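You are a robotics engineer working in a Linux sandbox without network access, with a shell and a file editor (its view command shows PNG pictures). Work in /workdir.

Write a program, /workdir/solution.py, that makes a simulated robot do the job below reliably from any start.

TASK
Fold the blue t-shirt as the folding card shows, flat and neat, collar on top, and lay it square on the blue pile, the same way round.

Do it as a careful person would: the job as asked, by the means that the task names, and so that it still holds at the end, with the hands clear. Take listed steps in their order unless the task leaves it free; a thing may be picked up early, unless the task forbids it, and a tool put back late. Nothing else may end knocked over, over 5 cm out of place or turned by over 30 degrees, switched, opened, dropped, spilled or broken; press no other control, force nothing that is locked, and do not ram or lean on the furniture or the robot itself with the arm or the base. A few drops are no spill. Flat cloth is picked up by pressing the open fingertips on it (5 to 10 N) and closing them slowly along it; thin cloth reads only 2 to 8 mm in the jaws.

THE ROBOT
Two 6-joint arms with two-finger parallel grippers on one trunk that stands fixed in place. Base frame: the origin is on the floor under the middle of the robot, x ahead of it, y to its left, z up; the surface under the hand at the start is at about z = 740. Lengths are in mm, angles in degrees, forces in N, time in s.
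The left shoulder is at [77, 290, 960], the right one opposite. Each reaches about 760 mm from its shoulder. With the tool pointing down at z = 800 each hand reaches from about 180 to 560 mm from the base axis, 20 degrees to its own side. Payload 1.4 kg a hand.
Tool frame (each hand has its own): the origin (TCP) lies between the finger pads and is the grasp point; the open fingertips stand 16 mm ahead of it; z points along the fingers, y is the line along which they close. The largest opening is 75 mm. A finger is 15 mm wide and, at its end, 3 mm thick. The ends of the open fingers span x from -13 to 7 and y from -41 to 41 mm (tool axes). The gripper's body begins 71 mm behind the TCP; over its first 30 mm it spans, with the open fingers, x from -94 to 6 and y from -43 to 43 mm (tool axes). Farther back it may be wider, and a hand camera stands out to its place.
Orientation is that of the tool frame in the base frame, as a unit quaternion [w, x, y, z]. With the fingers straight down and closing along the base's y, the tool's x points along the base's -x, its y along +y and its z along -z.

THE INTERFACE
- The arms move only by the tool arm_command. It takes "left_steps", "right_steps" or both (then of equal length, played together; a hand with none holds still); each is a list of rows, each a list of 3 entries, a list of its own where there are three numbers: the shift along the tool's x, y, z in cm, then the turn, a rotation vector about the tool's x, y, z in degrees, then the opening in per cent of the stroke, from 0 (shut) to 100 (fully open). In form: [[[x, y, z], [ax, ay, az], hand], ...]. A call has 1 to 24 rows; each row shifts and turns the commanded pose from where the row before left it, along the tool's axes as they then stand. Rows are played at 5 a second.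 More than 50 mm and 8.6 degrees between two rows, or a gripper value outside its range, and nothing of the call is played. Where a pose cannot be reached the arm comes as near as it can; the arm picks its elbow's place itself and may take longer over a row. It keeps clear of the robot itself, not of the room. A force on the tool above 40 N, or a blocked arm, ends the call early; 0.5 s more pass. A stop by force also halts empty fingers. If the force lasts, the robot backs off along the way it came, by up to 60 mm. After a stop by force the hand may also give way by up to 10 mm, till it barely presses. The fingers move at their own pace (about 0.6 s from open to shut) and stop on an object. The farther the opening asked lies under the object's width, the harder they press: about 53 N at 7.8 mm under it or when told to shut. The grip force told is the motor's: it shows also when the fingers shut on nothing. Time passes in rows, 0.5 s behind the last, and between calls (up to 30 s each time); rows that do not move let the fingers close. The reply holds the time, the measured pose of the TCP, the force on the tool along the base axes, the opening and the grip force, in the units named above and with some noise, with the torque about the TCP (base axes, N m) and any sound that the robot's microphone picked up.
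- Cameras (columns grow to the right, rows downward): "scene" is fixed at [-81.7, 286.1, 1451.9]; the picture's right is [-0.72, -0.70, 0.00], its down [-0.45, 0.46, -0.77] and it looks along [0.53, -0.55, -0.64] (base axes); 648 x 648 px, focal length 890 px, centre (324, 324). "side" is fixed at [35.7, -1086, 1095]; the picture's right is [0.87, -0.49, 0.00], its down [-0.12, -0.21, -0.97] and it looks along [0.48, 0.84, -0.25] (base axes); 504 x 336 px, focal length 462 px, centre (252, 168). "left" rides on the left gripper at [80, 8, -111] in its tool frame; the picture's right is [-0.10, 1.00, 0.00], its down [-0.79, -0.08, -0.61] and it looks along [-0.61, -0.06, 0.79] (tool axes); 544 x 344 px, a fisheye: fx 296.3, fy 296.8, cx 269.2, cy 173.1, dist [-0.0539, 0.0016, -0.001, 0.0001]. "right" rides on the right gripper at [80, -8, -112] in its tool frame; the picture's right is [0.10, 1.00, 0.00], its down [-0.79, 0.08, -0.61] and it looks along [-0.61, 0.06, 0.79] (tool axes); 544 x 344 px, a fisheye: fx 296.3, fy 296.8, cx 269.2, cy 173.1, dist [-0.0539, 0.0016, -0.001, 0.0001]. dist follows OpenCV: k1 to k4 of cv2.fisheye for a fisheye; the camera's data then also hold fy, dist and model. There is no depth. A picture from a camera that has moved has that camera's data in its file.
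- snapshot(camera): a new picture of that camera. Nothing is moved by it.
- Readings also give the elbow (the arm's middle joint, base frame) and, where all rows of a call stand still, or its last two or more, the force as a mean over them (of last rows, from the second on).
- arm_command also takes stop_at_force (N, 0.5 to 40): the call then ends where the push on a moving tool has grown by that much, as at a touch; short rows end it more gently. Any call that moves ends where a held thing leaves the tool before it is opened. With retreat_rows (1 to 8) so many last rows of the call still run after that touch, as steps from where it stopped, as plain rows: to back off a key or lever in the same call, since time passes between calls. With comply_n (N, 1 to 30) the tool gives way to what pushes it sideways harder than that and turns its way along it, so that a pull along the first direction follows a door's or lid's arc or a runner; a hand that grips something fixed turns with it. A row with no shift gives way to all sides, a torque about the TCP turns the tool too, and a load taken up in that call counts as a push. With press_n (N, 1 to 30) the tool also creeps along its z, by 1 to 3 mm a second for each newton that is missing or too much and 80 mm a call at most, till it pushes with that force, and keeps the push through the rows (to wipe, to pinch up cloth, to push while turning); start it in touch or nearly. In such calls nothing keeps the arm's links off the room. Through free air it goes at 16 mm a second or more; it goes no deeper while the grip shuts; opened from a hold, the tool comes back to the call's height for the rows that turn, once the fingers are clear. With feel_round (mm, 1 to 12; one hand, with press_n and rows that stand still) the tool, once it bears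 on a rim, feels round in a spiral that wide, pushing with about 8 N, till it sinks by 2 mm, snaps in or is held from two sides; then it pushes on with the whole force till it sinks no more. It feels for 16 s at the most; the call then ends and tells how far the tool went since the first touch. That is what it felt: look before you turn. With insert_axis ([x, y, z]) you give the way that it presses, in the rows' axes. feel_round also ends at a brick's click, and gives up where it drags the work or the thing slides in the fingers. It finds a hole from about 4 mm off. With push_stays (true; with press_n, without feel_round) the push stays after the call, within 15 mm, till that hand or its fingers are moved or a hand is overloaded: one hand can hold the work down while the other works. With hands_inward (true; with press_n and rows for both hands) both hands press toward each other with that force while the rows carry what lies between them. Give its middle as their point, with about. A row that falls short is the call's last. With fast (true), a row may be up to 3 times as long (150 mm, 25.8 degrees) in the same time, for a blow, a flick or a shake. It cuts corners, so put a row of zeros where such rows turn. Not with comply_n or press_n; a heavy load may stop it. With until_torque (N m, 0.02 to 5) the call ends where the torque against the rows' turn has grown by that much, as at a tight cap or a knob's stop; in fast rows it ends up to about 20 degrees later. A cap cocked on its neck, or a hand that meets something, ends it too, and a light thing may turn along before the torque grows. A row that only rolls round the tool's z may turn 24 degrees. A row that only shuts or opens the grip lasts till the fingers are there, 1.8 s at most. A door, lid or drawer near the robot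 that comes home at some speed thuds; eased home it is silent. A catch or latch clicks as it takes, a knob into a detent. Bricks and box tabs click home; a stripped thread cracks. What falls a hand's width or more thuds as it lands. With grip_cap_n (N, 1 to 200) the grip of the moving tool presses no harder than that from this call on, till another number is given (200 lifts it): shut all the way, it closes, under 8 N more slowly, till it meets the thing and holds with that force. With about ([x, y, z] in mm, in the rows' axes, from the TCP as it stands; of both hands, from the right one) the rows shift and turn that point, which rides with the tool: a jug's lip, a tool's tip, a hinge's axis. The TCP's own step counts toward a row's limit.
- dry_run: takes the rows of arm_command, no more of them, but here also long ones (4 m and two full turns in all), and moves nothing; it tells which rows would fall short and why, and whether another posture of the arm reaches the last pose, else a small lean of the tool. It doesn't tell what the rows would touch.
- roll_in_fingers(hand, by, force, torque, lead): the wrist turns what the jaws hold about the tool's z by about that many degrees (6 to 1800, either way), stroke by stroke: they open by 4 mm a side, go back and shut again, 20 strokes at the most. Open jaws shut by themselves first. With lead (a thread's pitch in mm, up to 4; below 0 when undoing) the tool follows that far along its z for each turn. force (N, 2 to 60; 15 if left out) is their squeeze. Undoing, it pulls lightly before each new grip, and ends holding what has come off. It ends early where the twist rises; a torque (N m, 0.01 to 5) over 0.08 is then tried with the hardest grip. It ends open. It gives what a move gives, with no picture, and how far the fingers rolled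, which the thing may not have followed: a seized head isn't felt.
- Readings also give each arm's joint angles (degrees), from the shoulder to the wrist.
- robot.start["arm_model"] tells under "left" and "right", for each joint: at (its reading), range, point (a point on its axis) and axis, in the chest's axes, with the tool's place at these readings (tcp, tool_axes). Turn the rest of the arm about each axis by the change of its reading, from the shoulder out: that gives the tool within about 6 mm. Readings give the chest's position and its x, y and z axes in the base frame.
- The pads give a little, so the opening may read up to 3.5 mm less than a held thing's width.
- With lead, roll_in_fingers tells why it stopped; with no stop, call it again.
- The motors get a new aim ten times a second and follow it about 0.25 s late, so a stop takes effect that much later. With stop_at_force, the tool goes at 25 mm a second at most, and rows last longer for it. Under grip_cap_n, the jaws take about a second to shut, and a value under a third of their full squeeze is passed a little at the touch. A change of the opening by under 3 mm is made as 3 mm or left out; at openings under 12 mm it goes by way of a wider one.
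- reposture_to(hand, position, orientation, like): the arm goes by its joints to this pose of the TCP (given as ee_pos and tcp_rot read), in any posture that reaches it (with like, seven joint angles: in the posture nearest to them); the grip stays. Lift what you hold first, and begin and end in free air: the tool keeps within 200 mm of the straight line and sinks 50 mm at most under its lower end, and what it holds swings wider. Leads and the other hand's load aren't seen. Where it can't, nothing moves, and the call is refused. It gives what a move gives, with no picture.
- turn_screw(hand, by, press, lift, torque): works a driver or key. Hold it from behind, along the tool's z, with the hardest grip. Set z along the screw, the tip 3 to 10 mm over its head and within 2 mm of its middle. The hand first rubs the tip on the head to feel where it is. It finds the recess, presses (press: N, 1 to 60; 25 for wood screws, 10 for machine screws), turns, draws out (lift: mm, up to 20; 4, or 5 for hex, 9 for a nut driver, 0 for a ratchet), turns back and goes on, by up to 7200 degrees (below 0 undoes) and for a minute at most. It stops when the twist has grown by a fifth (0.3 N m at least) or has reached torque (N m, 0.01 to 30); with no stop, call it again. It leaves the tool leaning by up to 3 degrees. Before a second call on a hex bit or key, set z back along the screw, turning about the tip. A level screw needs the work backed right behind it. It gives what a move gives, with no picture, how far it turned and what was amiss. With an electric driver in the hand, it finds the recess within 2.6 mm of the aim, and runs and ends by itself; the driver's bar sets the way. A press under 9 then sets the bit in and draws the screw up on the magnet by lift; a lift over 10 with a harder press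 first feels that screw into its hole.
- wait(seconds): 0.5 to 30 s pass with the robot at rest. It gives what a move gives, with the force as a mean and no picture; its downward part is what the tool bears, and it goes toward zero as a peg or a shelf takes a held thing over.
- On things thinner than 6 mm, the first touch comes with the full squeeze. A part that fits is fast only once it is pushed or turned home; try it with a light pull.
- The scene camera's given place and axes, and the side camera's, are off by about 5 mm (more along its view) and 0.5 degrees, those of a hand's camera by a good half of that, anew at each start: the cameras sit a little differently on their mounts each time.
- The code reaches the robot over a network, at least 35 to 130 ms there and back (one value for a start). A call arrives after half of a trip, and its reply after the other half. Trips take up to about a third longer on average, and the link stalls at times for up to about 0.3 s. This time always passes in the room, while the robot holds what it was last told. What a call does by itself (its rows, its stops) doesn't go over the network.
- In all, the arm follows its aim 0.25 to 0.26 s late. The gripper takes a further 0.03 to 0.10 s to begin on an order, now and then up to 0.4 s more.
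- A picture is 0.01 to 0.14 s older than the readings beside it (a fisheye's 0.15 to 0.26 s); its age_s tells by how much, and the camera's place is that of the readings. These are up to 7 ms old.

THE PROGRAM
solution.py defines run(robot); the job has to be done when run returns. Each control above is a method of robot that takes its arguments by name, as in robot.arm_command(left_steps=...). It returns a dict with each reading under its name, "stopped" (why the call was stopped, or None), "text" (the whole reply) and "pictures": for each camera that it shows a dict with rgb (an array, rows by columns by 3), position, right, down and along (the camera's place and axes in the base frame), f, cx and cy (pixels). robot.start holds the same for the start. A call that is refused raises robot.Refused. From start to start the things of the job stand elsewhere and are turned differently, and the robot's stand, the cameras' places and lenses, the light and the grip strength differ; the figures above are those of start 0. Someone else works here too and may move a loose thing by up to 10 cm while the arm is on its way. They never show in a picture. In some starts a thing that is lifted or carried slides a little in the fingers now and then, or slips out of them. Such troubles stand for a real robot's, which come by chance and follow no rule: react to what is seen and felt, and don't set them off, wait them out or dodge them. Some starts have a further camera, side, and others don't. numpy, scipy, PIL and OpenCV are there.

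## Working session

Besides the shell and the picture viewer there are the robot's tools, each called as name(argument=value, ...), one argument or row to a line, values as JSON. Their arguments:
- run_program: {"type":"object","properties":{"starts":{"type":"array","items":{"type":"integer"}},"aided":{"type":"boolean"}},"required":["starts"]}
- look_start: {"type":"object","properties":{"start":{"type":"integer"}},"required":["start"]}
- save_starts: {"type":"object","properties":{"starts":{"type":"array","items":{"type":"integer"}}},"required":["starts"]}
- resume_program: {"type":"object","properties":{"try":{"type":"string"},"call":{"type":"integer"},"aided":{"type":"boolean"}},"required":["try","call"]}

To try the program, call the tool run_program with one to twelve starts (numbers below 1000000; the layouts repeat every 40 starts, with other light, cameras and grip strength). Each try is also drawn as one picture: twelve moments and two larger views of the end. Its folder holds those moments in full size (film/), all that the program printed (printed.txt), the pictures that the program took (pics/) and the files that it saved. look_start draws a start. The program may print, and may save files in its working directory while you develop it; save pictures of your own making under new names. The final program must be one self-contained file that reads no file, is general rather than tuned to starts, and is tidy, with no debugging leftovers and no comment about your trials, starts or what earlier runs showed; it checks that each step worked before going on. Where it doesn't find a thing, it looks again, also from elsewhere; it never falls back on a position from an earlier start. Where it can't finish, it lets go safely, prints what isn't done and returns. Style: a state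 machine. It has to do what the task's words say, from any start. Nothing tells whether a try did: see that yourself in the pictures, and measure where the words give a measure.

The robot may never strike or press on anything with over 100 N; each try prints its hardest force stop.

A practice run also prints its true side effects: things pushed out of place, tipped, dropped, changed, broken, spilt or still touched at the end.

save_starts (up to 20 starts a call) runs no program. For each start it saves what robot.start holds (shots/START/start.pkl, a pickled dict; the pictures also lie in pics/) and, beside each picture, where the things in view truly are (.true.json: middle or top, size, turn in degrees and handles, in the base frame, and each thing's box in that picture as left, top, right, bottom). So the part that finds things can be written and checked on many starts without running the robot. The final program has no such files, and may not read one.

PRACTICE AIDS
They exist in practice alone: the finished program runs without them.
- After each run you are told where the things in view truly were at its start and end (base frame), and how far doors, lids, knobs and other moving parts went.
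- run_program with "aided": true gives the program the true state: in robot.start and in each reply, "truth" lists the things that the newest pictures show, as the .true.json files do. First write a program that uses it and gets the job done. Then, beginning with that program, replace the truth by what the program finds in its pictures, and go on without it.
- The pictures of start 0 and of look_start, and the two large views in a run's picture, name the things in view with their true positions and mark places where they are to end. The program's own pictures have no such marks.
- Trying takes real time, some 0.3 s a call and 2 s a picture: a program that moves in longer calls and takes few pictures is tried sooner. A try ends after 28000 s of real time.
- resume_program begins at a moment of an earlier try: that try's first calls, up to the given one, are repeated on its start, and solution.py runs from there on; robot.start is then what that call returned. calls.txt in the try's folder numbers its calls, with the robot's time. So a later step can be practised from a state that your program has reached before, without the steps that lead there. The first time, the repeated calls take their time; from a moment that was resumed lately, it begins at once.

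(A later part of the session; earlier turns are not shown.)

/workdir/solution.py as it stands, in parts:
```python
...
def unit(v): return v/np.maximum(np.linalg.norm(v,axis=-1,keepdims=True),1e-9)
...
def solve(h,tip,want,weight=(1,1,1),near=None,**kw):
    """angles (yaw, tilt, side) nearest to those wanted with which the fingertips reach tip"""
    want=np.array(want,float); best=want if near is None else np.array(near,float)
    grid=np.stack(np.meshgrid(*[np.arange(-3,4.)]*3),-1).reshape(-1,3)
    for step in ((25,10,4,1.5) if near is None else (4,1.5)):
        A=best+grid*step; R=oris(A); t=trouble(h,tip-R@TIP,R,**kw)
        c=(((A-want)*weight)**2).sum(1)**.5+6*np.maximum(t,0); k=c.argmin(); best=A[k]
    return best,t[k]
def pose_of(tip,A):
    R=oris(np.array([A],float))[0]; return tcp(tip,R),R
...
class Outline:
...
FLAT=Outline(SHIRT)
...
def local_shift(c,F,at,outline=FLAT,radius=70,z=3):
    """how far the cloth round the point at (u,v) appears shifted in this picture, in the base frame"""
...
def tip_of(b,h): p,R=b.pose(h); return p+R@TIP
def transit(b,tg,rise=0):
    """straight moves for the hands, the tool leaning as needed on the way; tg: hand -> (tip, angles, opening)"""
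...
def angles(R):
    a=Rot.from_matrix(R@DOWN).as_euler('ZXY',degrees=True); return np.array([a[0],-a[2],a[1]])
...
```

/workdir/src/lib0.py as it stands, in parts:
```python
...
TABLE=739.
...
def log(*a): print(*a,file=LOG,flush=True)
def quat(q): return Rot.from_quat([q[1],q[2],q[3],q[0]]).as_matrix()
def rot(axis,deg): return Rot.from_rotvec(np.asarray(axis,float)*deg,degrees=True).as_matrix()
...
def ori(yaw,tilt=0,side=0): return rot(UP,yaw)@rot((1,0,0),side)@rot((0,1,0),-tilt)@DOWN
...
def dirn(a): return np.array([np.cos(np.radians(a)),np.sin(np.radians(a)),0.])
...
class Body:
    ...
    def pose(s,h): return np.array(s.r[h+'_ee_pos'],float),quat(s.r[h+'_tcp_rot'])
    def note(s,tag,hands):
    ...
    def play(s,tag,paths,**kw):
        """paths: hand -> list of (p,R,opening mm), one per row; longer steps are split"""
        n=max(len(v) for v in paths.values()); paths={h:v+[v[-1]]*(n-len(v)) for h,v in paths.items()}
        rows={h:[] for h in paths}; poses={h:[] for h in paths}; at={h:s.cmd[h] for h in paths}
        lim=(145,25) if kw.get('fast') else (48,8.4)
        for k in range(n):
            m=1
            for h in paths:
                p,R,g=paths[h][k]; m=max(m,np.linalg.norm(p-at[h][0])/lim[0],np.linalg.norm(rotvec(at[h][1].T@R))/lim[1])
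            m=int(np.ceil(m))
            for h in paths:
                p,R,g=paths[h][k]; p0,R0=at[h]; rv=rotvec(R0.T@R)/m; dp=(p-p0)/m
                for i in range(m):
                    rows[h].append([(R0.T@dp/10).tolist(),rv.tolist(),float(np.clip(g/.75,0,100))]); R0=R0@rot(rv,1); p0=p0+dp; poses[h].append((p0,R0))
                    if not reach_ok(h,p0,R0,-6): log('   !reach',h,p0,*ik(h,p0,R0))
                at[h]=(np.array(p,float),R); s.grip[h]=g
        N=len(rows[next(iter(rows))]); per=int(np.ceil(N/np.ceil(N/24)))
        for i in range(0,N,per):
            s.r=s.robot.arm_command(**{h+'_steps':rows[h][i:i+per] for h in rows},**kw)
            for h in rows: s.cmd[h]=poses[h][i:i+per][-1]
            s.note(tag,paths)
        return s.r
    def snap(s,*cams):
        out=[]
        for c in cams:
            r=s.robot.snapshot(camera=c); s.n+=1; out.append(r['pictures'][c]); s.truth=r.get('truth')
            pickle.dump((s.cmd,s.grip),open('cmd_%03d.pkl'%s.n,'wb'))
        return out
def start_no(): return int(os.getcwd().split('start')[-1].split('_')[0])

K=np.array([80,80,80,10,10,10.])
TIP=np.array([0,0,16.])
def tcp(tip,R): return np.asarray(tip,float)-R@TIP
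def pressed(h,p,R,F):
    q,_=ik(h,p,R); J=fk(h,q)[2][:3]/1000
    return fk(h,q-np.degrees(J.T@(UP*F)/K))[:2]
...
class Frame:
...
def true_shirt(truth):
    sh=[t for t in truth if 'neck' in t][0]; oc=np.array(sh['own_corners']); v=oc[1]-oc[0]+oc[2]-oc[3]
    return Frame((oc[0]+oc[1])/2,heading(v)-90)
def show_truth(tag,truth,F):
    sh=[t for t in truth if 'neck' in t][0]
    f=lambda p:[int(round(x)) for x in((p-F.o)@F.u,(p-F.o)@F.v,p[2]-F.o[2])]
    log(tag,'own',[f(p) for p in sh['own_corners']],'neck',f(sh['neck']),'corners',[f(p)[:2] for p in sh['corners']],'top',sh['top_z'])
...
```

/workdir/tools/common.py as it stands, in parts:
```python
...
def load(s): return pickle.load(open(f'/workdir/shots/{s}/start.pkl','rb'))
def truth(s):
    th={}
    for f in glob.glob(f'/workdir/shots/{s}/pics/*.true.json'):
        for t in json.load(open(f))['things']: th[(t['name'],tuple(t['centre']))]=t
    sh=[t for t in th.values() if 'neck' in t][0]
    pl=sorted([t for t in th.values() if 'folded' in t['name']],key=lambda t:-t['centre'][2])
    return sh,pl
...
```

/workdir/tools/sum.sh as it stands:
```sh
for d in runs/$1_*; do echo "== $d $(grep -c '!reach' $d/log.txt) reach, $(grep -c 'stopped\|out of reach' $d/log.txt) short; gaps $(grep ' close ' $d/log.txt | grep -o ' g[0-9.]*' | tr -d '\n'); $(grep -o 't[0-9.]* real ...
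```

```bash
cd /workdir; python3 - <<'E'
import re
s=open('src/lib0.py').read()
s=s.replace("""            for h in rows: s.cmd[h]=poses[h][i:i+per][-1]
            s.note(tag,paths)
""","""            for h in rows: s.cmd[h]=poses[h][i:i+per][-1]
            s.note(tag,paths)
            if s.r['stopped'] or any(np.linalg.norm(s.pose(h)[0]-s.cmd[h][0])>60 for h in rows):
                log('   RESYNC'); s.cmd.update({h:s.pose(h) for h in rows}); break
""")
s=s.replace("def start_no(): return int(os.getcwd().split('start')[-1].split('_')[0])","""def start_no():
    import re
    return int(re.findall(r'start(\\d+)',os.getcwd())[-1])
def true_pile(truth):
    pl=sorted([t for t in truth if 'folded' in t['name']],key=lambda t:-t['centre'][2])[0]
    F=Frame(pl['centre'],pl['yaw']+90); F.o[2]=pl['foot_top_z'][1]; return F""")
open('src/lib0.py','w').write(s)
E
cat > src/lib3.py <<'E'
PARK={'left':(np.array([300,330,900.]),(0,0,0),75),'right':(np.array([290,-310,900.]),(0,0,0),75)}
OTHER={'left':'right','right':'left'}; HAND={1:'left',-1:'right'}
def pinch(b,F,G,P,outline=FLAT,radius=70,z0=2):
    """G: hand -> dict(at edge point (u,v), inw, yaw, w opening, ins inner finger from the edge, shift, tip side lean)"""
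    S={}
    for h,g in G.items():
        A,t=solve(h,F(*g['at'],2)+g['inw']*(g['ins']-g['w']/2),(g['yaw'],g.get('tilt',0),g.get('side',0)),g.get('wt',(2,1,8))); ax=dirn(A[0]+90); ax=ax*np.sign(ax@g['inw'])
        S[h]=[F(*g['at'])+ax*g['ins'],ax,A]; log(h,A,round(t))
    W={h:G[h]['w'] for h in G}
    mid=lambda h,g: S[h][0]-S[h][1]*(W[h]/2-(W[h]-g)/2*G[h]['shift']+1)
    transit(b,{h:(mid(h,W[h])+UP*80,S[h][2],W[h]) for h in S})
    b.play('hover',{h:[(*pose_of(mid(h,W[h])+UP*(20+z0),S[h][2]),W[h])]*2 for h in S})
    err={h:(tip_of(b,h)-mid(h,W[h]))*[1,1,0] for h in S}; off={}
    for h in S: off[h]=local_shift(b.snap(h)[0],F,np.array(G[h]['at']),outline,radius); S[h][0]=S[h][0]+off[h]
    def at(h,g,z,f): return (*pressed(h,*pose_of(mid(h,g)-err[h]+UP*z,S[h][2]),f),g)
    b.play('down',{h:[at(h,W[h],12+z0,0),at(h,W[h],3,0),at(h,W[h],3,P['F'])] for h in S})
    z={h:tip_of(b,h)[2]-TABLE for h in S}; log('   miss',[tip_of(b,h)-mid(h,W[h]) for h in S])
    if P.get('pics'): b.snap(*S)
    b.play('close',{h:[at(h,g,z[h],P['F']) for g in np.linspace(W[h],0,P['nc']+1)[1:]]+[at(h,0,z[h],P['F'])] for h in S})
    if P.get('pics'): b.snap(*S)
    return {h:dict(anchor=S[h][0],off=off[h],A=S[h][2],z=z[h],tip=tip_of(b,h)) for h in S}
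def carry(b,H,goal,k,rel,n=12,pic=True):
    """goal: hand -> (tip, wanted angles)"""
    paths={};ends={}
    for h,(T,A1) in goal.items():
        p0=H[h]['tip']; A=H[h]['A']; d=np.linalg.norm((T-p0)[:2])/2; path=[]; last=A
        for a in np.linspace(0,1,n+1)[1:]:
            s=(1-np.cos(np.pi*a))/2; tip=p0+(T-p0)*s+UP*(k*d*np.sin(np.pi*a))
            last,t=solve(h,tip,A+a*(np.array(A1)-A),near=last); path.append((*pose_of(tip,last),0))
        paths[h]=path; ends[h]=(tip,last,unit((T-p0)*[1,1,0])); log('   end',h,last,round(t))
    b.play('fold',paths); log('   miss',[tip_of(b,h)-ends[h][0] for h in ends])
    if pic: b.snap(*ends)
    paths={}
    for h,(tip,A,go) in ends.items():
        paths[h]=[]
        for a,zz,g in rel:
            A=solve(h,tip+go*a+UP*zz,A,near=A)[0]; paths[h].append((*pose_of(tip+go*a+UP*zz,A),g))
    b.play('release',paths)
def view(b,F,tag,u=90,v=0,h='left',z=215):
    transit(b,{OTHER[h]:PARK[OTHER[h]],h:(F(u,v,z),solve(h,F(u,v,z),(F.ang,0,0))[0],75)})
    b.snap(h); show_truth(tag,b.truth,F)
def mirror(p,a,c):
    d=unit(c-a); r=p-a; return a+2*(r@d)*d-r
def rect(u0,u1,v0,v1): return Outline([(u0,v1),(u1,v1),(u1,v0),(u0,v0)])
def true_box(truth,F):
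    sh=[t for t in truth if 'neck' in t][0]; C=np.array(sh['corners'])-F.o; return np.c_[C@F.u,C@F.v]
E
cat > src/e6.py <<'E'
REL=((4,0,10),(10,0,22),(16,0,32),(24,6,32),(30,25,32),(30,70,32))
def hem(b,F,sg,P):
    h=HAND[sg]; transit(b,{OTHER[h]:PARK[OTHER[h]]})
    g=dict(at=(P['hu'],sg*166.5),inw=-sg*F.v,yaw=F.ang+sg*P['hyaw'],w=P['hw'],ins=P['hins'],shift=P['hshift'],side=sg*P['hside'])
    H=pinch(b,F,{h:g},P); off=H[h]['off']
    T=mirror(H[h]['anchor'],F(0,sg*P['hv'])+off,F(P['apex'],sg*167)+off)-sg*F.v*P['hover']
    carry(b,H,{h:(T+UP*10,(F.ang+sg*25,0,0))},.85,REL,7)
def sleeve(b,F,sg,P):
    h=HAND[sg]
    g=dict(at=(P['su'],sg*(209+(P['su']-251)*.52)),inw=-sg*F.v,yaw=F.ang+sg*10,w=32,ins=20,shift=1)
    H=pinch(b,F,{h:g},dict(P,pics=0)); off=H[h]['off']
    T=mirror(H[h]['anchor']-off,F(0,sg*90),F(400,sg*90))
    carry(b,H,{h:(T+UP*13,(F.ang-sg*10,0,0))},.85,REL,12,False)
def hem_up(b,F,P):
    G={HAND[sg]:dict(at=(16,sg*90),inw=-sg*F.v,yaw=F.ang,w=P['uw'],ins=P['uins'],shift=0.5) for sg in(1,-1)}
    H=pinch(b,F,G,P,rect(0,400,-90,90),60,8)
    carry(b,H,{h:(H[h]['tip']*[1,1,0]+F.u*(P['uend']-16)+UP*(TABLE+25),(F.ang,30,0)) for h in H},P['uk'],((0,0,10),(3,0,20),(8,3,28),(12,25,28),(0,70,28)),14)
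def flip(b,F,Pl,P):
    C=true_box(b.truth,F); C=C[np.argsort(C[:,0])]; u0=C[:2,0].mean(); vm=C[:2,1].mean(); h='right'
    transit(b,{'left':PARK['left']})
    H=pinch(b,F,{h:dict(at=(u0,vm),inw=F.u,yaw=F.ang+90,w=P['fw'],ins=P['fins'],shift=0,wt=(8,2,1))},dict(P,F=10),rect(u0,u0+220,vm-92,vm+92),130,20)[h]
    path=[]; A=H['A']; L=215
    for a in np.linspace(0,1,9)[1:]:
        tip=H['tip']+F.u*90*(1-np.cos(a*np.pi/2))+UP*300*a; A,t=solve(h,tip,H['A'],(3,1,1),near=A); path.append((*pose_of(tip,A),0))
    b.play('lift',{h:path}); b.snap(h,'scene','left')
    top=Pl(P['far'],0,L+25); R1=rot(Pl.v,-30)@ori(Pl.ang-90); A1=angles(R1); path=[]; A0=A; t0=tip
    for a in np.linspace(0,1,25)[1:]:
        tip=t0+(top-t0)*a; R=rot(Pl.v,-30)@ori(A0[0]+(Pl.ang-90-A0[0])*a); w=angles(R); A,t=solve(h,tip,w,(3,1,1),near=w); path.append((*pose_of(tip,A),0))
    log('top',A,t); b.play('swing',{h:path}); b.snap(h,'scene','left'); path=[]
    for a in np.linspace(0,1,13):
        s,c=np.sin(a*np.pi/2),np.cos(a*np.pi/2); m=P['arc']
        tip=Pl(P['far']+(P['near']-P['far'])*(m*s+(1-m)*a),0,10+(L-10)*(m*c+(1-m)*(1-a))); A,t=solve(h,tip,A1,(3,1,1),near=A); path.append((*pose_of(tip,A),0))
    b.play('lay',{h:path[:7]}); b.snap(h,'scene'); b.play('lay',{h:path[7:]}); b.snap(h)
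    b.play('release',{h:[(*pose_of(tip-Pl.u*a+UP*z,A),g) for a,z,g in((0,0,12),(4,0,24),(12,3,34),(24,15,34),(30,60,34))]})
    view(b,Pl,'pile',-60,0,'right',150); b.snap('scene')
def run(robot):
    b=Body(robot); st=start_no(); F=true_shirt(robot.start['truth'])
    P=dict(F=8,nc=5,pics=1,su=325,apex=300,hu=16,hyaw=0,hw=36,hins=42,hshift=0,hside=0,hv=90,hover=0,uw=40,uins=46,uend=412,uk=.8,fw=44,fins=32,far=110,near=-98,arc=.5)
    edge=dict(hw=36,hins=24,hshift=.5)
    P.update({3:{},17:dict(hw=28,hins=33,uins=28),25:dict(hu=45,uk=.6),24:dict(edge,hside=10,uins=28),28:dict(edge,hu=45,fins=50),7:dict(hw=44,hins=48,fw=60,fins=45),
              20:dict(hshift=1,uins=28,uk=.6),23:dict(edge,hside=-10,fins=50),34:dict(hw=28,hins=33,hu=30,fw=60,fins=45,arc=.9)}[st])
    for sg in (-1,1):
        hem(b,F,sg,P); sleeve(b,F,sg,P)
    view(b,F,'sides'); hem_up(b,F,P); view(b,F,'up',200,0,'left',190)
    t=list(b.truth); 
    try: Pl=true_pile(robot.start['truth'])
    except Exception: Pl=true_pile(t)
    flip(b,F,Pl,P)
E
cat src/lib[0123].py src/e6.py > solution.py; python3 - <<'E'
import sys; sys.path.insert(0,'/workdir/tools'); from common import *
for s in (3,17,25,24,28,7,20,23,34): print(s,[p['centre'][2] for p in truth(s)[1]])
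E
cat > tools/fake.py <<'E'
# runs solution.py against a robot that only follows its commands (kinematic check)
import sys,os; sys.path.insert(0,'/workdir/tools'); sys.path.insert(0,'/workdir'); from common import *
from scipy.spatial.transform import Rotation as Rot
os.makedirs('/tmp/fake_start%s'%sys.argv[1],exist_ok=True); os.chdir('/tmp/fake_start%s'%sys.argv[1])
import solution as S
class R:
    def __init__(s,n):
        s.start=load(n); sh,pl=truth(n); s.start['truth']=[sh]+pl; s.r=dict(s.start); s.r['text']=''; s.r['stopped']=None
    def arm_command(s,**k):
        s.r=dict(s.r)
        for h in S.HANDS:
            p=np.array(s.r[h+'_ee_pos'],float); Rm=S.quat(s.r[h+'_tcp_rot'])
            for d,a,g in k.get(h+'_steps',[]): p=p+Rm@np.array(d)*10; Rm=Rm@S.rot(a,1)
            q=Rot.from_matrix(Rm).as_quat(); s.r[h+'_ee_pos']=p; s.r[h+'_tcp_rot']=np.r_[q[3],q[:3]]
        s.r['time_s']+=.5+.2*max(len(k.get(h+'_steps',[])) for h in S.HANDS); return s.r
    def snapshot(s,camera): return s.r
S.local_shift=lambda *a,**k:np.zeros(3)
if hasattr(S,'true_box'): S.true_box=lambda t,F:np.array([[222,90],[222,-90],[440,90],[440,-90.]])
S.run(R(int(sys.argv[1])))
E
python3 tools/fake.py 3 | grep -v miss | cut -c1-110 | tail -42
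```

```text
3 [792.0, 771.0, 750.0]
17 [792.0, 771.0, 750.0]
25 [792.0, 771.0, 750.0]
24 [792.0, 771.0, 750.0]
28 [792.0, 771.0, 750.0]
7 [792.0, 771.0, 750.0]
20 [792.0, 771.0, 750.0]
23 [792.0, 771.0, 750.0]
34 [792.0, 771.0, 750.0]
#40 hover t48.7 real1 | l [216 101 781] e[ 0 -0 0] r[-0 0 0] F[ 0 -0 0] g75.0 | r [219 -29 781] e[0 0 0] r[-0 
    ['']
#43 down t49.8 real1 | l [231 100 735] e[ 0 -0 0] r[-0 0 0] F[ 0 -0 0] g75.0 | r [230 -30 733] e[0 0 0] r[-0 0
    ['']
#46 close t51.5 real1 | l [231 90 714] e[ 0 -0 0] r[-0 0 0] F[ 0 -0 0] g75.0 | r [230 -21 708] e[0 0 0] r[-0 0
    ['']
   end left [ 1.  30.5  0.5] -7
   end right [ 2.  36.5  2. ] 0
#49 fold t55.0 real1 | l [612 97 778] e[ 0 0 -0] r[-0 -0 0] F[ 0 -0 0] g75.0 | r [609 -15 777] e[ 0 0 -0] r[-0
    ['']
#52 release t56.5 real1 | l [612 98 848] e[ 0 0 -0] r[-0 -0 0] F[ 0 -0 0] g75.0 | r [608 -15 846] e[ 0 0 -0] r
    ['']
#53 transit t59.0 real1 | r [ 290 -310 916] e[ 0 0 -0] r[-0 0 -0] F[ 0 -0 -1] g75.0 | l [393 39 945] e[ 0 0 -0
    ['']
up own [[0, -167, 3], [0, 167, 3], [345, 251, 3], [346, -252, 4]] neck [435, 0, 3] corners [[0, -167], [346, -
#55 transit t60.9 real1 | l [300 330 916] e[ 0 0 -0] r[-0 -0 0] F[ 0 -0 0] g75.0 
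    ['']
right [91.   0.  -3.5] 0
#56 transit t64.2 real1 | r [423 39 835] e[ 0 0 -0] r[-0 0 0] F[ 0 -0 -1] g75.0 
    ['']
#57 hover t65.1 real1 | r [423 40 795] e[ 0 0 -0] r[-0 0 0] F[ 0 -0 -1] g75.0 
    ['']
#59 down t66.2 real1 | r [408 32 722] e[ 0 -0 -0] r[-0 0 0] F[ 0 -0 -1] g75.0 
    ['']
#61 close t67.9 real1 | r [406 30 687] e[ 0 0 -0] r[-0 0 0] F[ 0 -0 -1] g75.0 
    ['']
#63 lift t70.0 real1 | r [490 27 985] e[ 0 0 -0] r[-0 0 0] F[ 0 -0 -1] g75.0 
    ['']
top [-109.    0.   30.] -63.01619638967715
#67 swing t73.7 real1 | r [ 483 -127 1011] e[0 0 0] r[-0 0 0] F[ 0 -0 -1] g75.0 
    ['']
#68 swing t77.2 real1 | r [ 474 -396 1056] e[0 0 0] r[ 0 0 -0] F[ 0 -0 -1] g75.0 
    ['']
#72 lay t79.1 real1 | r [ 356 -355 950] e[0 0 0] r[ 0 0 -0] F[ 0 -0 -1] g75.0 
    ['']
#75 lay t81.0 real1 | r [ 282 -330 828] e[0 0 0] r[ 0 0 -0] F[ 0 -0 -1] g75.0 
    ['']
#77 release t82.5 real1 | r [ 253 -320 888] e[0 0 0] r[ 0 0 -0] F[ 0 -0 -1] g75.0 
    ['']
#78 transit t85.6 real2 | l [300 330 916] e[ 0 0 -0] r[-0 -0 0] F[ 0 -0 0] g75.0 | r [ 321 -343 968] e[0 0 0] 
    ['']
pile own [[-248, 160, -60], [-361, 473, -60], [-66, 671, -60], [107, 199, -59]] neck [104, 465, -60] corners [
```

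run_program(
  starts=[3,17,25,24,28,7,20,23,34],
  aided=true,
)

```text
start 3: the program ran to its end; ended at 100 s after 80 calls; force stops 0; side effects: none; picture: runs/009_start3/film.png
truly, at the start (base frame, mm): blue t-shirt middle [425.0, 40.0, 742.0], its own corners (two of the hem, then the upper outer ends) [[196.0, -131.0, 742.0], [191.0, 202.0, 742.0], [534.0, 293.0, 742.0], [544.0, -210.0, 743.0]], the middle of its top edge [628.0, 43.0, 742.0], 100% lying open; folded blue t-shirt middle [378.0, -363.0, 792.0], turned -109.0 degrees; folded blue t-shirt middle [386.0, -370.0, 771.0], turned -107.0 degrees; folded blue t-shirt middle [382.0, -361.0, 750.0], turned -110.0 degrees
truly, at the end (base frame, mm): blue t-shirt middle [416.0, 42.0, 747.0], its own corners (two of the hem, then the upper outer ends) [[200.0, 3.0, 751.0], [220.0, 63.0, 756.0], [536.0, 6.0, 763.0], [519.0, 101.0, 756.0]], the middle of its top edge [614.0, 36.0, 742.0], 55% lying open; folded blue t-shirt middle [378.0, -363.0, 792.0], turned -109.0 degrees; folded blue t-shirt middle [386.0, -370.0, 771.0], turned -107.0 degrees; folded blue t-shirt middle [382.0, -361.0, 750.0], turned -110.0 degrees; folding card middle [692.0, -445.0, 873.0], turned -81.0 degrees

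start 17: the program ran to its end; ended at 96 s after 80 calls; force stops 0; side effects: none; picture: runs/009_start17/film.png
truly, at the start (base frame, mm): blue t-shirt middle [438.0, 39.0, 742.0], its own corners (two of the hem, then the upper outer ends) [[205.0, -126.0, 742.0], [208.0, 207.0, 742.0], [555.0, 290.0, 743.0], [550.0, -215.0, 743.0]], the middle of its top edge [641.0, 37.0, 742.0], 100% lying open; folded blue t-shirt middle [318.0, -428.0, 792.0], turned -90.0 degrees; folded blue t-shirt middle [331.0, -429.0, 771.0], turned -89.0 degrees; folded blue t-shirt middle [322.0, -426.0, 750.0], turned -92.0 degrees
truly, at the end (base frame, mm): blue t-shirt middle [435.0, 36.0, 747.0], its own corners (two of the hem, then the upper outer ends) [[227.0, 19.0, 756.0], [212.0, 101.0, 747.0], [553.0, -5.0, 762.0], [548.0, 104.0, 754.0]], the middle of its top edge [635.0, 45.0, 742.0], 50% lying open; folded blue t-shirt middle [318.0, -428.0, 792.0], turned -90.0 degrees; folded blue t-shirt middle [331.0, -429.0, 771.0], turned -89.0 degrees; folded blue t-shirt middle [322.0, -426.0, 750.0], turned -92.0 degrees; folding card middle [636.0, -526.0, 873.0], turned -73.0 degrees

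start 25: the program ran to its end; ended at 99 s after 80 calls; force stops 0; side effects: none; picture: runs/009_start25/film.png
truly, at the start (base frame, mm): blue t-shirt middle [444.0, 54.0, 742.0], its own corners (two of the hem, then the upper outer ends) [[211.0, -110.0, 742.0], [215.0, 223.0, 742.0], [559.0, 304.0, 741.0], [556.0, -200.0, 743.0]], the middle of its top edge [647.0, 52.0, 742.0], 100% lying open; folded blue t-shirt middle [330.0, -392.0, 792.0], turned -86.0 degrees; folded blue t-shirt middle [343.0, -389.0, 771.0], turned -85.0 degrees; folded blue t-shirt middle [337.0, -386.0, 750.0], turned -87.0 degrees
truly, at the end (base frame, mm): blue t-shirt middle [397.0, -285.0, 795.0], its own corners (two of the hem, then the upper outer ends) [[349.0, -293.0, 787.0], [238.0, -411.0, 813.0], [469.0, -265.0, 749.0], [453.0, -201.0, 783.0]], the middle of its top edge [474.0, -172.0, 742.0], 25% lying open; folded blue t-shirt middle [330.0, -392.0, 792.0], turned -86.0 degrees; folded blue t-shirt middle [343.0, -389.0, 771.0], turned -85.0 degrees; folded blue t-shirt middle [337.0, -386.0, 750.0], turned -87.0 degrees

start 24: the program ran to its end; ended at 105 s after 80 calls; force stops 0; side effects: none; picture: runs/009_start24/film.png
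truly, at the start (base frame, mm): blue t-shirt middle [433.0, 17.0, 742.0], its own corners (two of the hem, then the upper outer ends) [[215.0, -166.0, 742.0], [190.0, 166.0, 742.0], [528.0, 278.0, 743.0], [567.0, -226.0, 743.0]], the middle of its top edge [635.0, 33.0, 742.0], 100% lying open; folded blue t-shirt middle [335.0, -365.0, 792.0], turned -71.0 degrees; folded blue t-shirt middle [346.0, -364.0, 771.0], turned -70.0 degrees; folded blue t-shirt middle [338.0, -359.0, 750.0], turned -72.0 degrees
truly, at the end (base frame, mm): blue t-shirt middle [334.0, -365.0, 819.0], its own corners (two of the hem, then the upper outer ends) [[466.0, -286.0, 760.0], [422.0, -379.0, 808.0], [314.0, -312.0, 817.0], [307.0, -408.0, 823.0]], the middle of its top edge [402.0, -343.0, 812.0], 23% lying open; folded blue t-shirt middle [335.0, -365.0, 792.0], turned -71.0 degrees; folded blue t-shirt middle [346.0, -364.0, 771.0], turned -70.0 degrees; folded blue t-shirt middle [338.0, -359.0, 750.0], turned -72.0 degrees; folding card middle [708.0, -466.0, 873.0], turned -94.0 degrees

start 28: the program ran to its end; ended at 94 s after 80 calls; force stops 0; side effects: none; picture: runs/009_start28/film.png
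truly, at the start (base frame, mm): blue t-shirt middle [426.0, 15.0, 742.0], its own corners (two of the hem, then the upper outer ends) [[203.0, -163.0, 742.0], [187.0, 170.0, 742.0], [528.0, 273.0, 743.0], [553.0, -231.0, 743.0]], the middle of its top edge [629.0, 25.0, 742.0], 100% lying open; folded blue t-shirt middle [316.0, -370.0, 792.0], turned -100.0 degrees; folded blue t-shirt middle [325.0, -380.0, 771.0], turned -98.0 degrees; folded blue t-shirt middle [320.0, -374.0, 750.0], turned -101.0 degrees
truly, at the end (base frame, mm): blue t-shirt middle [418.0, 12.0, 749.0], its own corners (two of the hem, then the upper outer ends) [[211.0, -23.0, 753.0], [230.0, 1.0, 756.0], [546.0, -26.0, 761.0], [534.0, 61.0, 757.0]], the middle of its top edge [614.0, 21.0, 742.0], 51% lying open; folded blue t-shirt middle [316.0, -370.0, 792.0], turned -100.0 degrees; folded blue t-shirt middle [325.0, -380.0, 771.0], turned -98.0 degrees; folded blue t-shirt middle [320.0, -374.0, 750.0], turned -101.0 degrees; folding card middle [611.0, -513.0, 873.0], turned -92.0 degrees

start 7: the program ran to its end; ended at 93 s after 80 calls; force stops 0; side effects: none; picture: runs/009_start7/film.png
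truly, at the start (base frame, mm): blue t-shirt middle [447.0, 48.0, 742.0], its own corners (two of the hem, then the upper outer ends) [[206.0, -104.0, 742.0], [226.0, 228.0, 742.0], [576.0, 294.0, 743.0], [547.0, -210.0, 743.0]], the middle of its top edge [650.0, 37.0, 742.0], 100% lying open; folded blue t-shirt middle [323.0, -371.0, 792.0], turned -87.0 degrees; folded blue t-shirt middle [336.0, -370.0, 771.0], turned -86.0 degrees; folded blue t-shirt middle [330.0, -367.0, 750.0], turned -89.0 degrees
truly, at the end (base frame, mm): blue t-shirt middle [436.0, 46.0, 747.0], its own corners (two of the hem, then the upper outer ends) [[218.0, 24.0, 752.0], [244.0, 71.0, 761.0], [550.0, -11.0, 761.0], [547.0, 99.0, 755.0]], the middle of its top edge [633.0, 32.0, 742.0], 52% lying open; folded blue t-shirt middle [323.0, -371.0, 792.0], turned -87.0 degrees; folded blue t-shirt middle [336.0, -370.0, 771.0], turned -86.0 degrees; folded blue t-shirt middle [330.0, -367.0, 750.0], turned -89.0 degrees

start 20: the program ran to its end; ended at 99 s after 80 calls; force stops 0; side effects: none; picture: runs/009_start20/film.png
truly, at the start (base frame, mm): blue t-shirt middle [422.0, 16.0, 742.0], its own corners (two of the hem, then the upper outer ends) [[209.0, -175.0, 742.0], [174.0, 156.0, 742.0], [510.0, 279.0, 743.0], [563.0, -223.0, 743.0]], the middle of its top edge [624.0, 37.0, 742.0], 100% lying open; folded blue t-shirt middle [379.0, -488.0, 792.0], turned -102.0 degrees; folded blue t-shirt middle [388.0, -499.0, 771.0], turned -101.0 degrees; folded blue t-shirt middle [383.0, -491.0, 750.0], turned -104.0 degrees
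truly, at the end (base frame, mm): blue t-shirt middle [441.0, -446.0, 796.0], its own corners (two of the hem, then the upper outer ends) [[338.0, -445.0, 804.0], [354.0, -562.0, 804.0], [546.0, -426.0, 751.0], [447.0, -366.0, 771.0]], the middle of its top edge [522.0, -352.0, 742.0], 28% lying open; folded blue t-shirt middle [379.0, -488.0, 792.0], turned -102.0 degrees; folded blue t-shirt middle [388.0, -499.0, 771.0], turned -101.0 degrees; folded blue t-shirt middle [383.0, -491.0, 750.0], turned -104.0 degrees; folding card middle [686.0, -494.0, 873.0], turned -86.0 degrees; grey tote middle [596.0, 600.0, 777.0], turned 0.0 degrees

start 23: the program ran to its end; ended at 91 s after 80 calls; force stops 0; side effects: none; picture: runs/009_start23/film.png
truly, at the start (base frame, mm): blue t-shirt middle [435.0, 44.0, 742.0], its own corners (two of the hem, then the upper outer ends) [[188.0, -99.0, 742.0], [221.0, 233.0, 742.0], [574.0, 284.0, 743.0], [524.0, -218.0, 743.0]], the middle of its top edge [637.0, 24.0, 742.0], 100% lying open; folded blue t-shirt middle [300.0, -420.0, 792.0], turned -84.0 degrees; folded blue t-shirt middle [313.0, -416.0, 771.0], turned -83.0 degrees; folded blue t-shirt middle [306.0, -413.0, 750.0], turned -85.0 degrees
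truly, at the end (base frame, mm): blue t-shirt middle [371.0, -344.0, 795.0], its own corners (two of the hem, then the upper outer ends) [[237.0, -362.0, 804.0], [324.0, -437.0, 848.0], [370.0, -228.0, 745.0], [475.0, -285.0, 753.0]], the middle of its top edge [486.0, -281.0, 742.0], 27% lying open; folded blue t-shirt middle [295.0, -340.0, 792.0], turned -126.0 degrees; folded blue t-shirt middle [309.0, -376.0, 760.0], turned -109.0 degrees; folded blue t-shirt middle [304.0, -413.0, 750.0], turned -83.0 degrees; folding card middle [630.0, -473.0, 873.0], turned -73.0 degrees

start 34: the program ran to its end; ended at 94 s after 80 calls; force stops 0; side effects: none; picture: runs/009_start34/film.png
truly, at the start (base frame, mm): blue t-shirt middle [436.0, 66.0, 742.0], its own corners (two of the hem, then the upper outer ends) [[203.0, -99.0, 742.0], [206.0, 234.0, 742.0], [553.0, 317.0, 743.0], [549.0, -188.0, 743.0]], the middle of its top edge [639.0, 64.0, 742.0], 100% lying open; folded blue t-shirt middle [301.0, -439.0, 792.0], turned -93.0 degrees; folded blue t-shirt middle [311.0, -443.0, 771.0], turned -92.0 degrees; folded blue t-shirt middle [305.0, -439.0, 750.0], turned -94.0 degrees
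truly, at the end (base frame, mm): blue t-shirt middle [430.0, 67.0, 747.0], its own corners (two of the hem, then the upper outer ends) [[199.0, -3.0, 747.0], [229.0, 99.0, 755.0], [550.0, 19.0, 756.0], [539.0, 121.0, 751.0]], the middle of its top edge [630.0, 59.0, 742.0], 54% lying open; folded blue t-shirt middle [301.0, -439.0, 792.0], turned -93.0 degrees; folded blue t-shirt middle [311.0, -443.0, 771.0], turned -92.0 degrees; folded blue t-shirt middle [305.0, -439.0, 750.0], turned -94.0 degrees; folding card middle [652.0, -481.0, 873.0], turned -79.0 degrees
```

```bash
cd /workdir; bash tools/sum.sh 009 'RESYNC\|stopped\|^sides\|^up ' 230 | sed 's/, /,/g'; grep -B1 RESYNC runs/009_start3/log.txt | cut -c1-330; python3 tools/rows.py v/a.png 260 009_start3:l8f+009_start17:l8f+009_start25:l8f+009_start24:l8f 009_start28:l8f+009_start7:l8f+009_start20:l8f+009_start23:l8f; ls runs/009_start3/pics/*.png | xargs -n1 basename | tr '\n' ' '
```

```text
== runs/009_start17 0 reach,4 short; gaps  g3.2 g2.5 g0.0 g1.6 g23.7 g23.9 g0.0; t95.8 real677
sides own [[26,-13,16],[3,65,8],[349,-40,23],[341,67,15]] neck [428,9,3] corners [[3,-87],[426,-80],[426,82],[-3,84]] top 776.0
#46 close t58.7 real570 | l [224 114 766] e[-14 10 20] r[-1 5 1] F[ 1 -1 4] g23.7 | r [228 -40 761] e[-5 -7 21] r[ 1 3 -1] F[-0 0 1] g23.9 stopped in row 2 (left hand): the arm was blocked (arm near the other arm); the commanded p
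   RESYNC
   RESYNC
up own [[21,-21,17],[5,61,8],[347,-42,23],[341,67,15]] neck [428,9,3] corners [[7,-93],[425,-80],[426,81],[5,92]] top 776.0
== runs/009_start20 0 reach,2 short; gaps  g1.8 g1.8 g2.8 g1.4 g3.5 g2.8 g6.6; t99.2 real951
sides own [[30,-116,11],[27,43,22],[335,-54,33],[326,62,23]] neck [418,0,3] corners [[30,-116],[417,-79],[413,82],[-1,84]] top 777.0
   RESYNC
   RESYNC
up own [[133,-88,9],[164,42,18],[354,-56,33],[353,61,22]] neck [441,-7,3] corners [[105,-73],[436,-86],[441,76],[144,84]] top 804.0
== runs/009_start23 0 reach,6 short; gaps  g0.0 g1.7 g2.0 g0.9 g31.6 g31.9 g2.9; t91.2 real729
#35 fold t44.7 real359 | l [530 218 835] e[ 8 228 67] r[ 9 12 13] F[ 1 -1 0] g0.0 stopped in row 5 (left hand): the held thing left the tool; the commanded pose is now the measured one
   RESYNC
sides own [[-1,-51,9],[34,38,17],[339,245,8],[348,35,27]] neck [430,-5,3] corners [[446,-59],[339,245],[3,92],[-4,-88]] top 773.0
   RESYNC
   RESYNC
   RESYNC
up own [[-1,-51,9],[34,38,17],[339,245,8],[348,35,27]] neck [430,-5,3] corners [[446,-59],[339,245],[3,92],[-4,-88]] top 773.0
#77 release t88.1 real673 | r [ 199 -429 830] e[ 24 7 -58] r[ 1 -1 -1] F[-2 -0 0] g33.9 stopped in row 4 (right hand): the arm was blocked (arm near the robot's body); the commanded pose is now the measured one
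   RESYNC
== runs/009_start24 10 reach,0 short; gaps  g0.0 g2.0 g0.0 g0.7 g3.4 g2.7 g8.5; t104.7 real1033
sides own [[-6,-40,9],[33,133,13],[352,-45,20],[318,60,21]] neck [425,-11,3] corners [[-9,-81],[440,-66],[416,90],[33,133]] top 769.0
up own [[395,-28,24],[425,111,31],[352,-46,12],[329,64,20]] neck [427,-15,3] corners [[286,-68],[456,-62],[475,117],[288,97]] top 794.0
   RESYNC
   RESYNC
== runs/009_start25 0 reach,4 short; gaps  g2.6 g2.0 g3.0 g1.6 g32.0 g31.6 g2.0; t99.2 real896
sides own [[22,-17,16],[10,18,18],[348,-50,21],[341,51,15]] neck [424,-4,3] corners [[-6,-81],[422,-86],[418,88],[-2,84]] top 768.0
#43 down t58.7 real559 | l [240 119 786] e[ 1 3 45] r[0 3 1] F[-1 -1 1] g40.0 | r [243 -39 794] e[ 16 -67 60] r[ 1 -0 -0] F[0 0 0] g39.6 stopped in row 1 (left hand): the arm was blocked (arm near the other arm); the commanded pos
   RESYNC
   RESYNC
   RESYNC
up own [[22,-17,16],[10,18,18],[348,-50,21],[341,51,15]] neck [424,-4,3] corners [[-6,-81],[422,-86],[418,88],[-2,84]] top 768.0
== runs/009_start28 3 reach,5 short; gaps  g2.1 g1.8 g2.1 g1.6 g32.0 g31.7 g0.0; t93.7 real605
sides own [[15,-27,14],[35,-4,17],[349,-47,22],[341,41,18]] neck [419,-3,3] corners [[-8,-85],[413,-90],[407,96],[-6,68]] top 779.0
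   RESYNC
#46 close t55.1 real528 | l [218 70 786] e[ 8 37 22] r[-0 3 1] F[-1 -2 1] g32.0 | r [236 -87 793] e[ 30 -73 23] r[ 1 0 -2] F[-0 -0 -0] g31.7 stopped in row 1 (left hand): the arm was blocked (forearm on the other arm); the command
   RESYNC
up own [[15,-27,14],[35,-4,17],[349,-47,22],[341,41,18]] neck [419,-3,3] corners [[-8,-85],[413,-90],[407,96],[-6,68]] top 779.0
   RESYNC
== runs/009_start3 0 reach,7 short; gaps  g3.1 g1.9 g2.8 g1.2 g31.6 g31.9 g35.0; t100.0 real625
sides own [[6,-33,12],[27,27,17],[342,-36,24],[327,60,17]] neck [420,-7,3] corners [[-7,-84],[417,-88],[410,94],[-3,85]] top 771.0
   RESYNC
   RESYNC
   RESYNC
up own [[6,-33,12],[27,27,17],[342,-36,24],[327,60,17]] neck [420,-7,3] corners [[-7,-84],[417,-88],[410,94],[-3,85]] top 771.0
   RESYNC
== runs/009_start34 0 reach,5 short; gaps  g0.0 g1.7 g2.0 g1.4 g32.0 g31.8 g48.0; t94.0 real588
sides own [[-5,-71,8],[24,32,16],[346,-46,17],[334,56,12]] neck [426,-5,3] corners [[-7,-95],[423,-86],[414,93],[2,90]] top 772.0
#43 down t55.4 real519 | l [229 132 784] e[-13 4 46] r[1 4 1] F[ 0 -0 -0] g40.0 | r [236 -25 793] e[ 27 -57 61] r[ 1 0 -1] F[-0 1 0] g39.8 stopped in row 2 (left hand): the arm was blocked (arm near the other arm); the commanded p
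   RESYNC
#46 close t56.3 real524 | l [229 132 784] e[-12 13 19] r[1 4 1] F[-1 1 -0] g32.0 | r [236 -25 793] e[ 26 -67 25] r[ 2 0 -1] F[-0 -1 -0] g31.8 stopped in row 1 (left hand): the arm was blocked (arm near the other arm); the commande
   RESYNC
up own [[-5,-71,8],[24,32,16],[346,-46,17],[334,56,12]] neck [426,-5,3] corners [[-7,-95],[423,-86],[414,93],[2,89]] top 772.0
   RESYNC
== runs/009_start7 0 reach,5 short; gaps  g3.6 g1.9 g3.1 g1.9 g31.8 g31.9 g47.5; t92.8 real615
sides own [[4,-38,13],[27,11,22],[338,-53,22],[328,56,16]] neck [418,-6,3] corners [[417,-88],[411,86],[-4,72],[-10,-85]] top 771.0
   RESYNC
#46 close t57.5 real553 | l [243 126 787] e[ 6 31 16] r[0 3 1] F[-0 0 0] g31.8 | r [237 -28 794] e[ 16 -69 25] r[1 1 0] F[-0 -0 0] g31.9 stopped in row 1 (left hand): the arm was blocked (arm near the other arm); the commanded pos
   RESYNC
up own [[4,-38,13],[27,11,22],[338,-53,22],[328,56,16]] neck [418,-6,3] corners [[417,-88],[411,86],[-4,72],[-10,-85]] top 771.0
   RESYNC
    ['right hand out of reach, approached as far as the arm can: row 1 (row 1: the arm would meet the other arm; short by 13.0 mm and 0.0 degrees)']
   RESYNC
--
    ['left hand out of reach, approached as far as the arm can: row 1 (row 1: the arm would meet the other arm; short by 11.0 mm and 2.0 degrees)', 'right hand out of reach, approached as far as the arm can: row 1 (row 1: the arm would meet the other arm; short by 40.0 mm and 0.0 degrees)']
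   RESYNC
--
    ['left hand out of reach, approached as far as the arm can: row 1 (row 1: the arm would meet the other arm; short by 25.0 mm and 2.0 degrees)']
   RESYNC
--
    ["right hand out of reach, approached as far as the arm can: row 1 (row 1: the arm would meet the robot's body; short by 6.0 mm and 0.0 degrees)"]
   RESYNC
000_left.png 000_right.png 000_scene.png 000_side.png 004_right.png 007_right.png 009_right.png 011_right.png 017_right.png 027_left.png 029_left.png 032_left.png 034_left.png 039_left.png 046_left.png 050_left.png 051_right.png 053_left.png 054_right.png 056_left.png 057_right.png 060_left.png 061_right.png 065_left.png 070_right.png 072_right.png 074_right.png 077_right.png 078_scene.png 079_left.png 083_right.png 084_scene.png 085_left.png 087_right.png 088_scene.png 090_right.png 094_right.png 095_scene.png 
```

```bash
cd /workdir; python3 tools/rows.py v/a.png 260 009_start3:46f+009_start17:46f+009_start25:46f+009_start28:46f 009_start7:46f+009_start34:46f+009_start20:46f+009_start24:46f 009_start24:l-7f,l-6f,l-5f,l-4f 009_start24:r-7f,r-6f,l-3f,r-1f
```

```text
Traceback (most recent call last):
  File "/workdir/tools/rows.py", line 17, in <module>
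    else: f=[f for f in fs if os.path.basename(f).startswith('%03d'%int(i))][0]
            ~~~~~~~~~~~~~~~~~~~~~~~~~~~~~~~~~~~~~~~~~~~~~~~~~~~~~~~~~~~~~~~~^^^
IndexError: list index out of range
```

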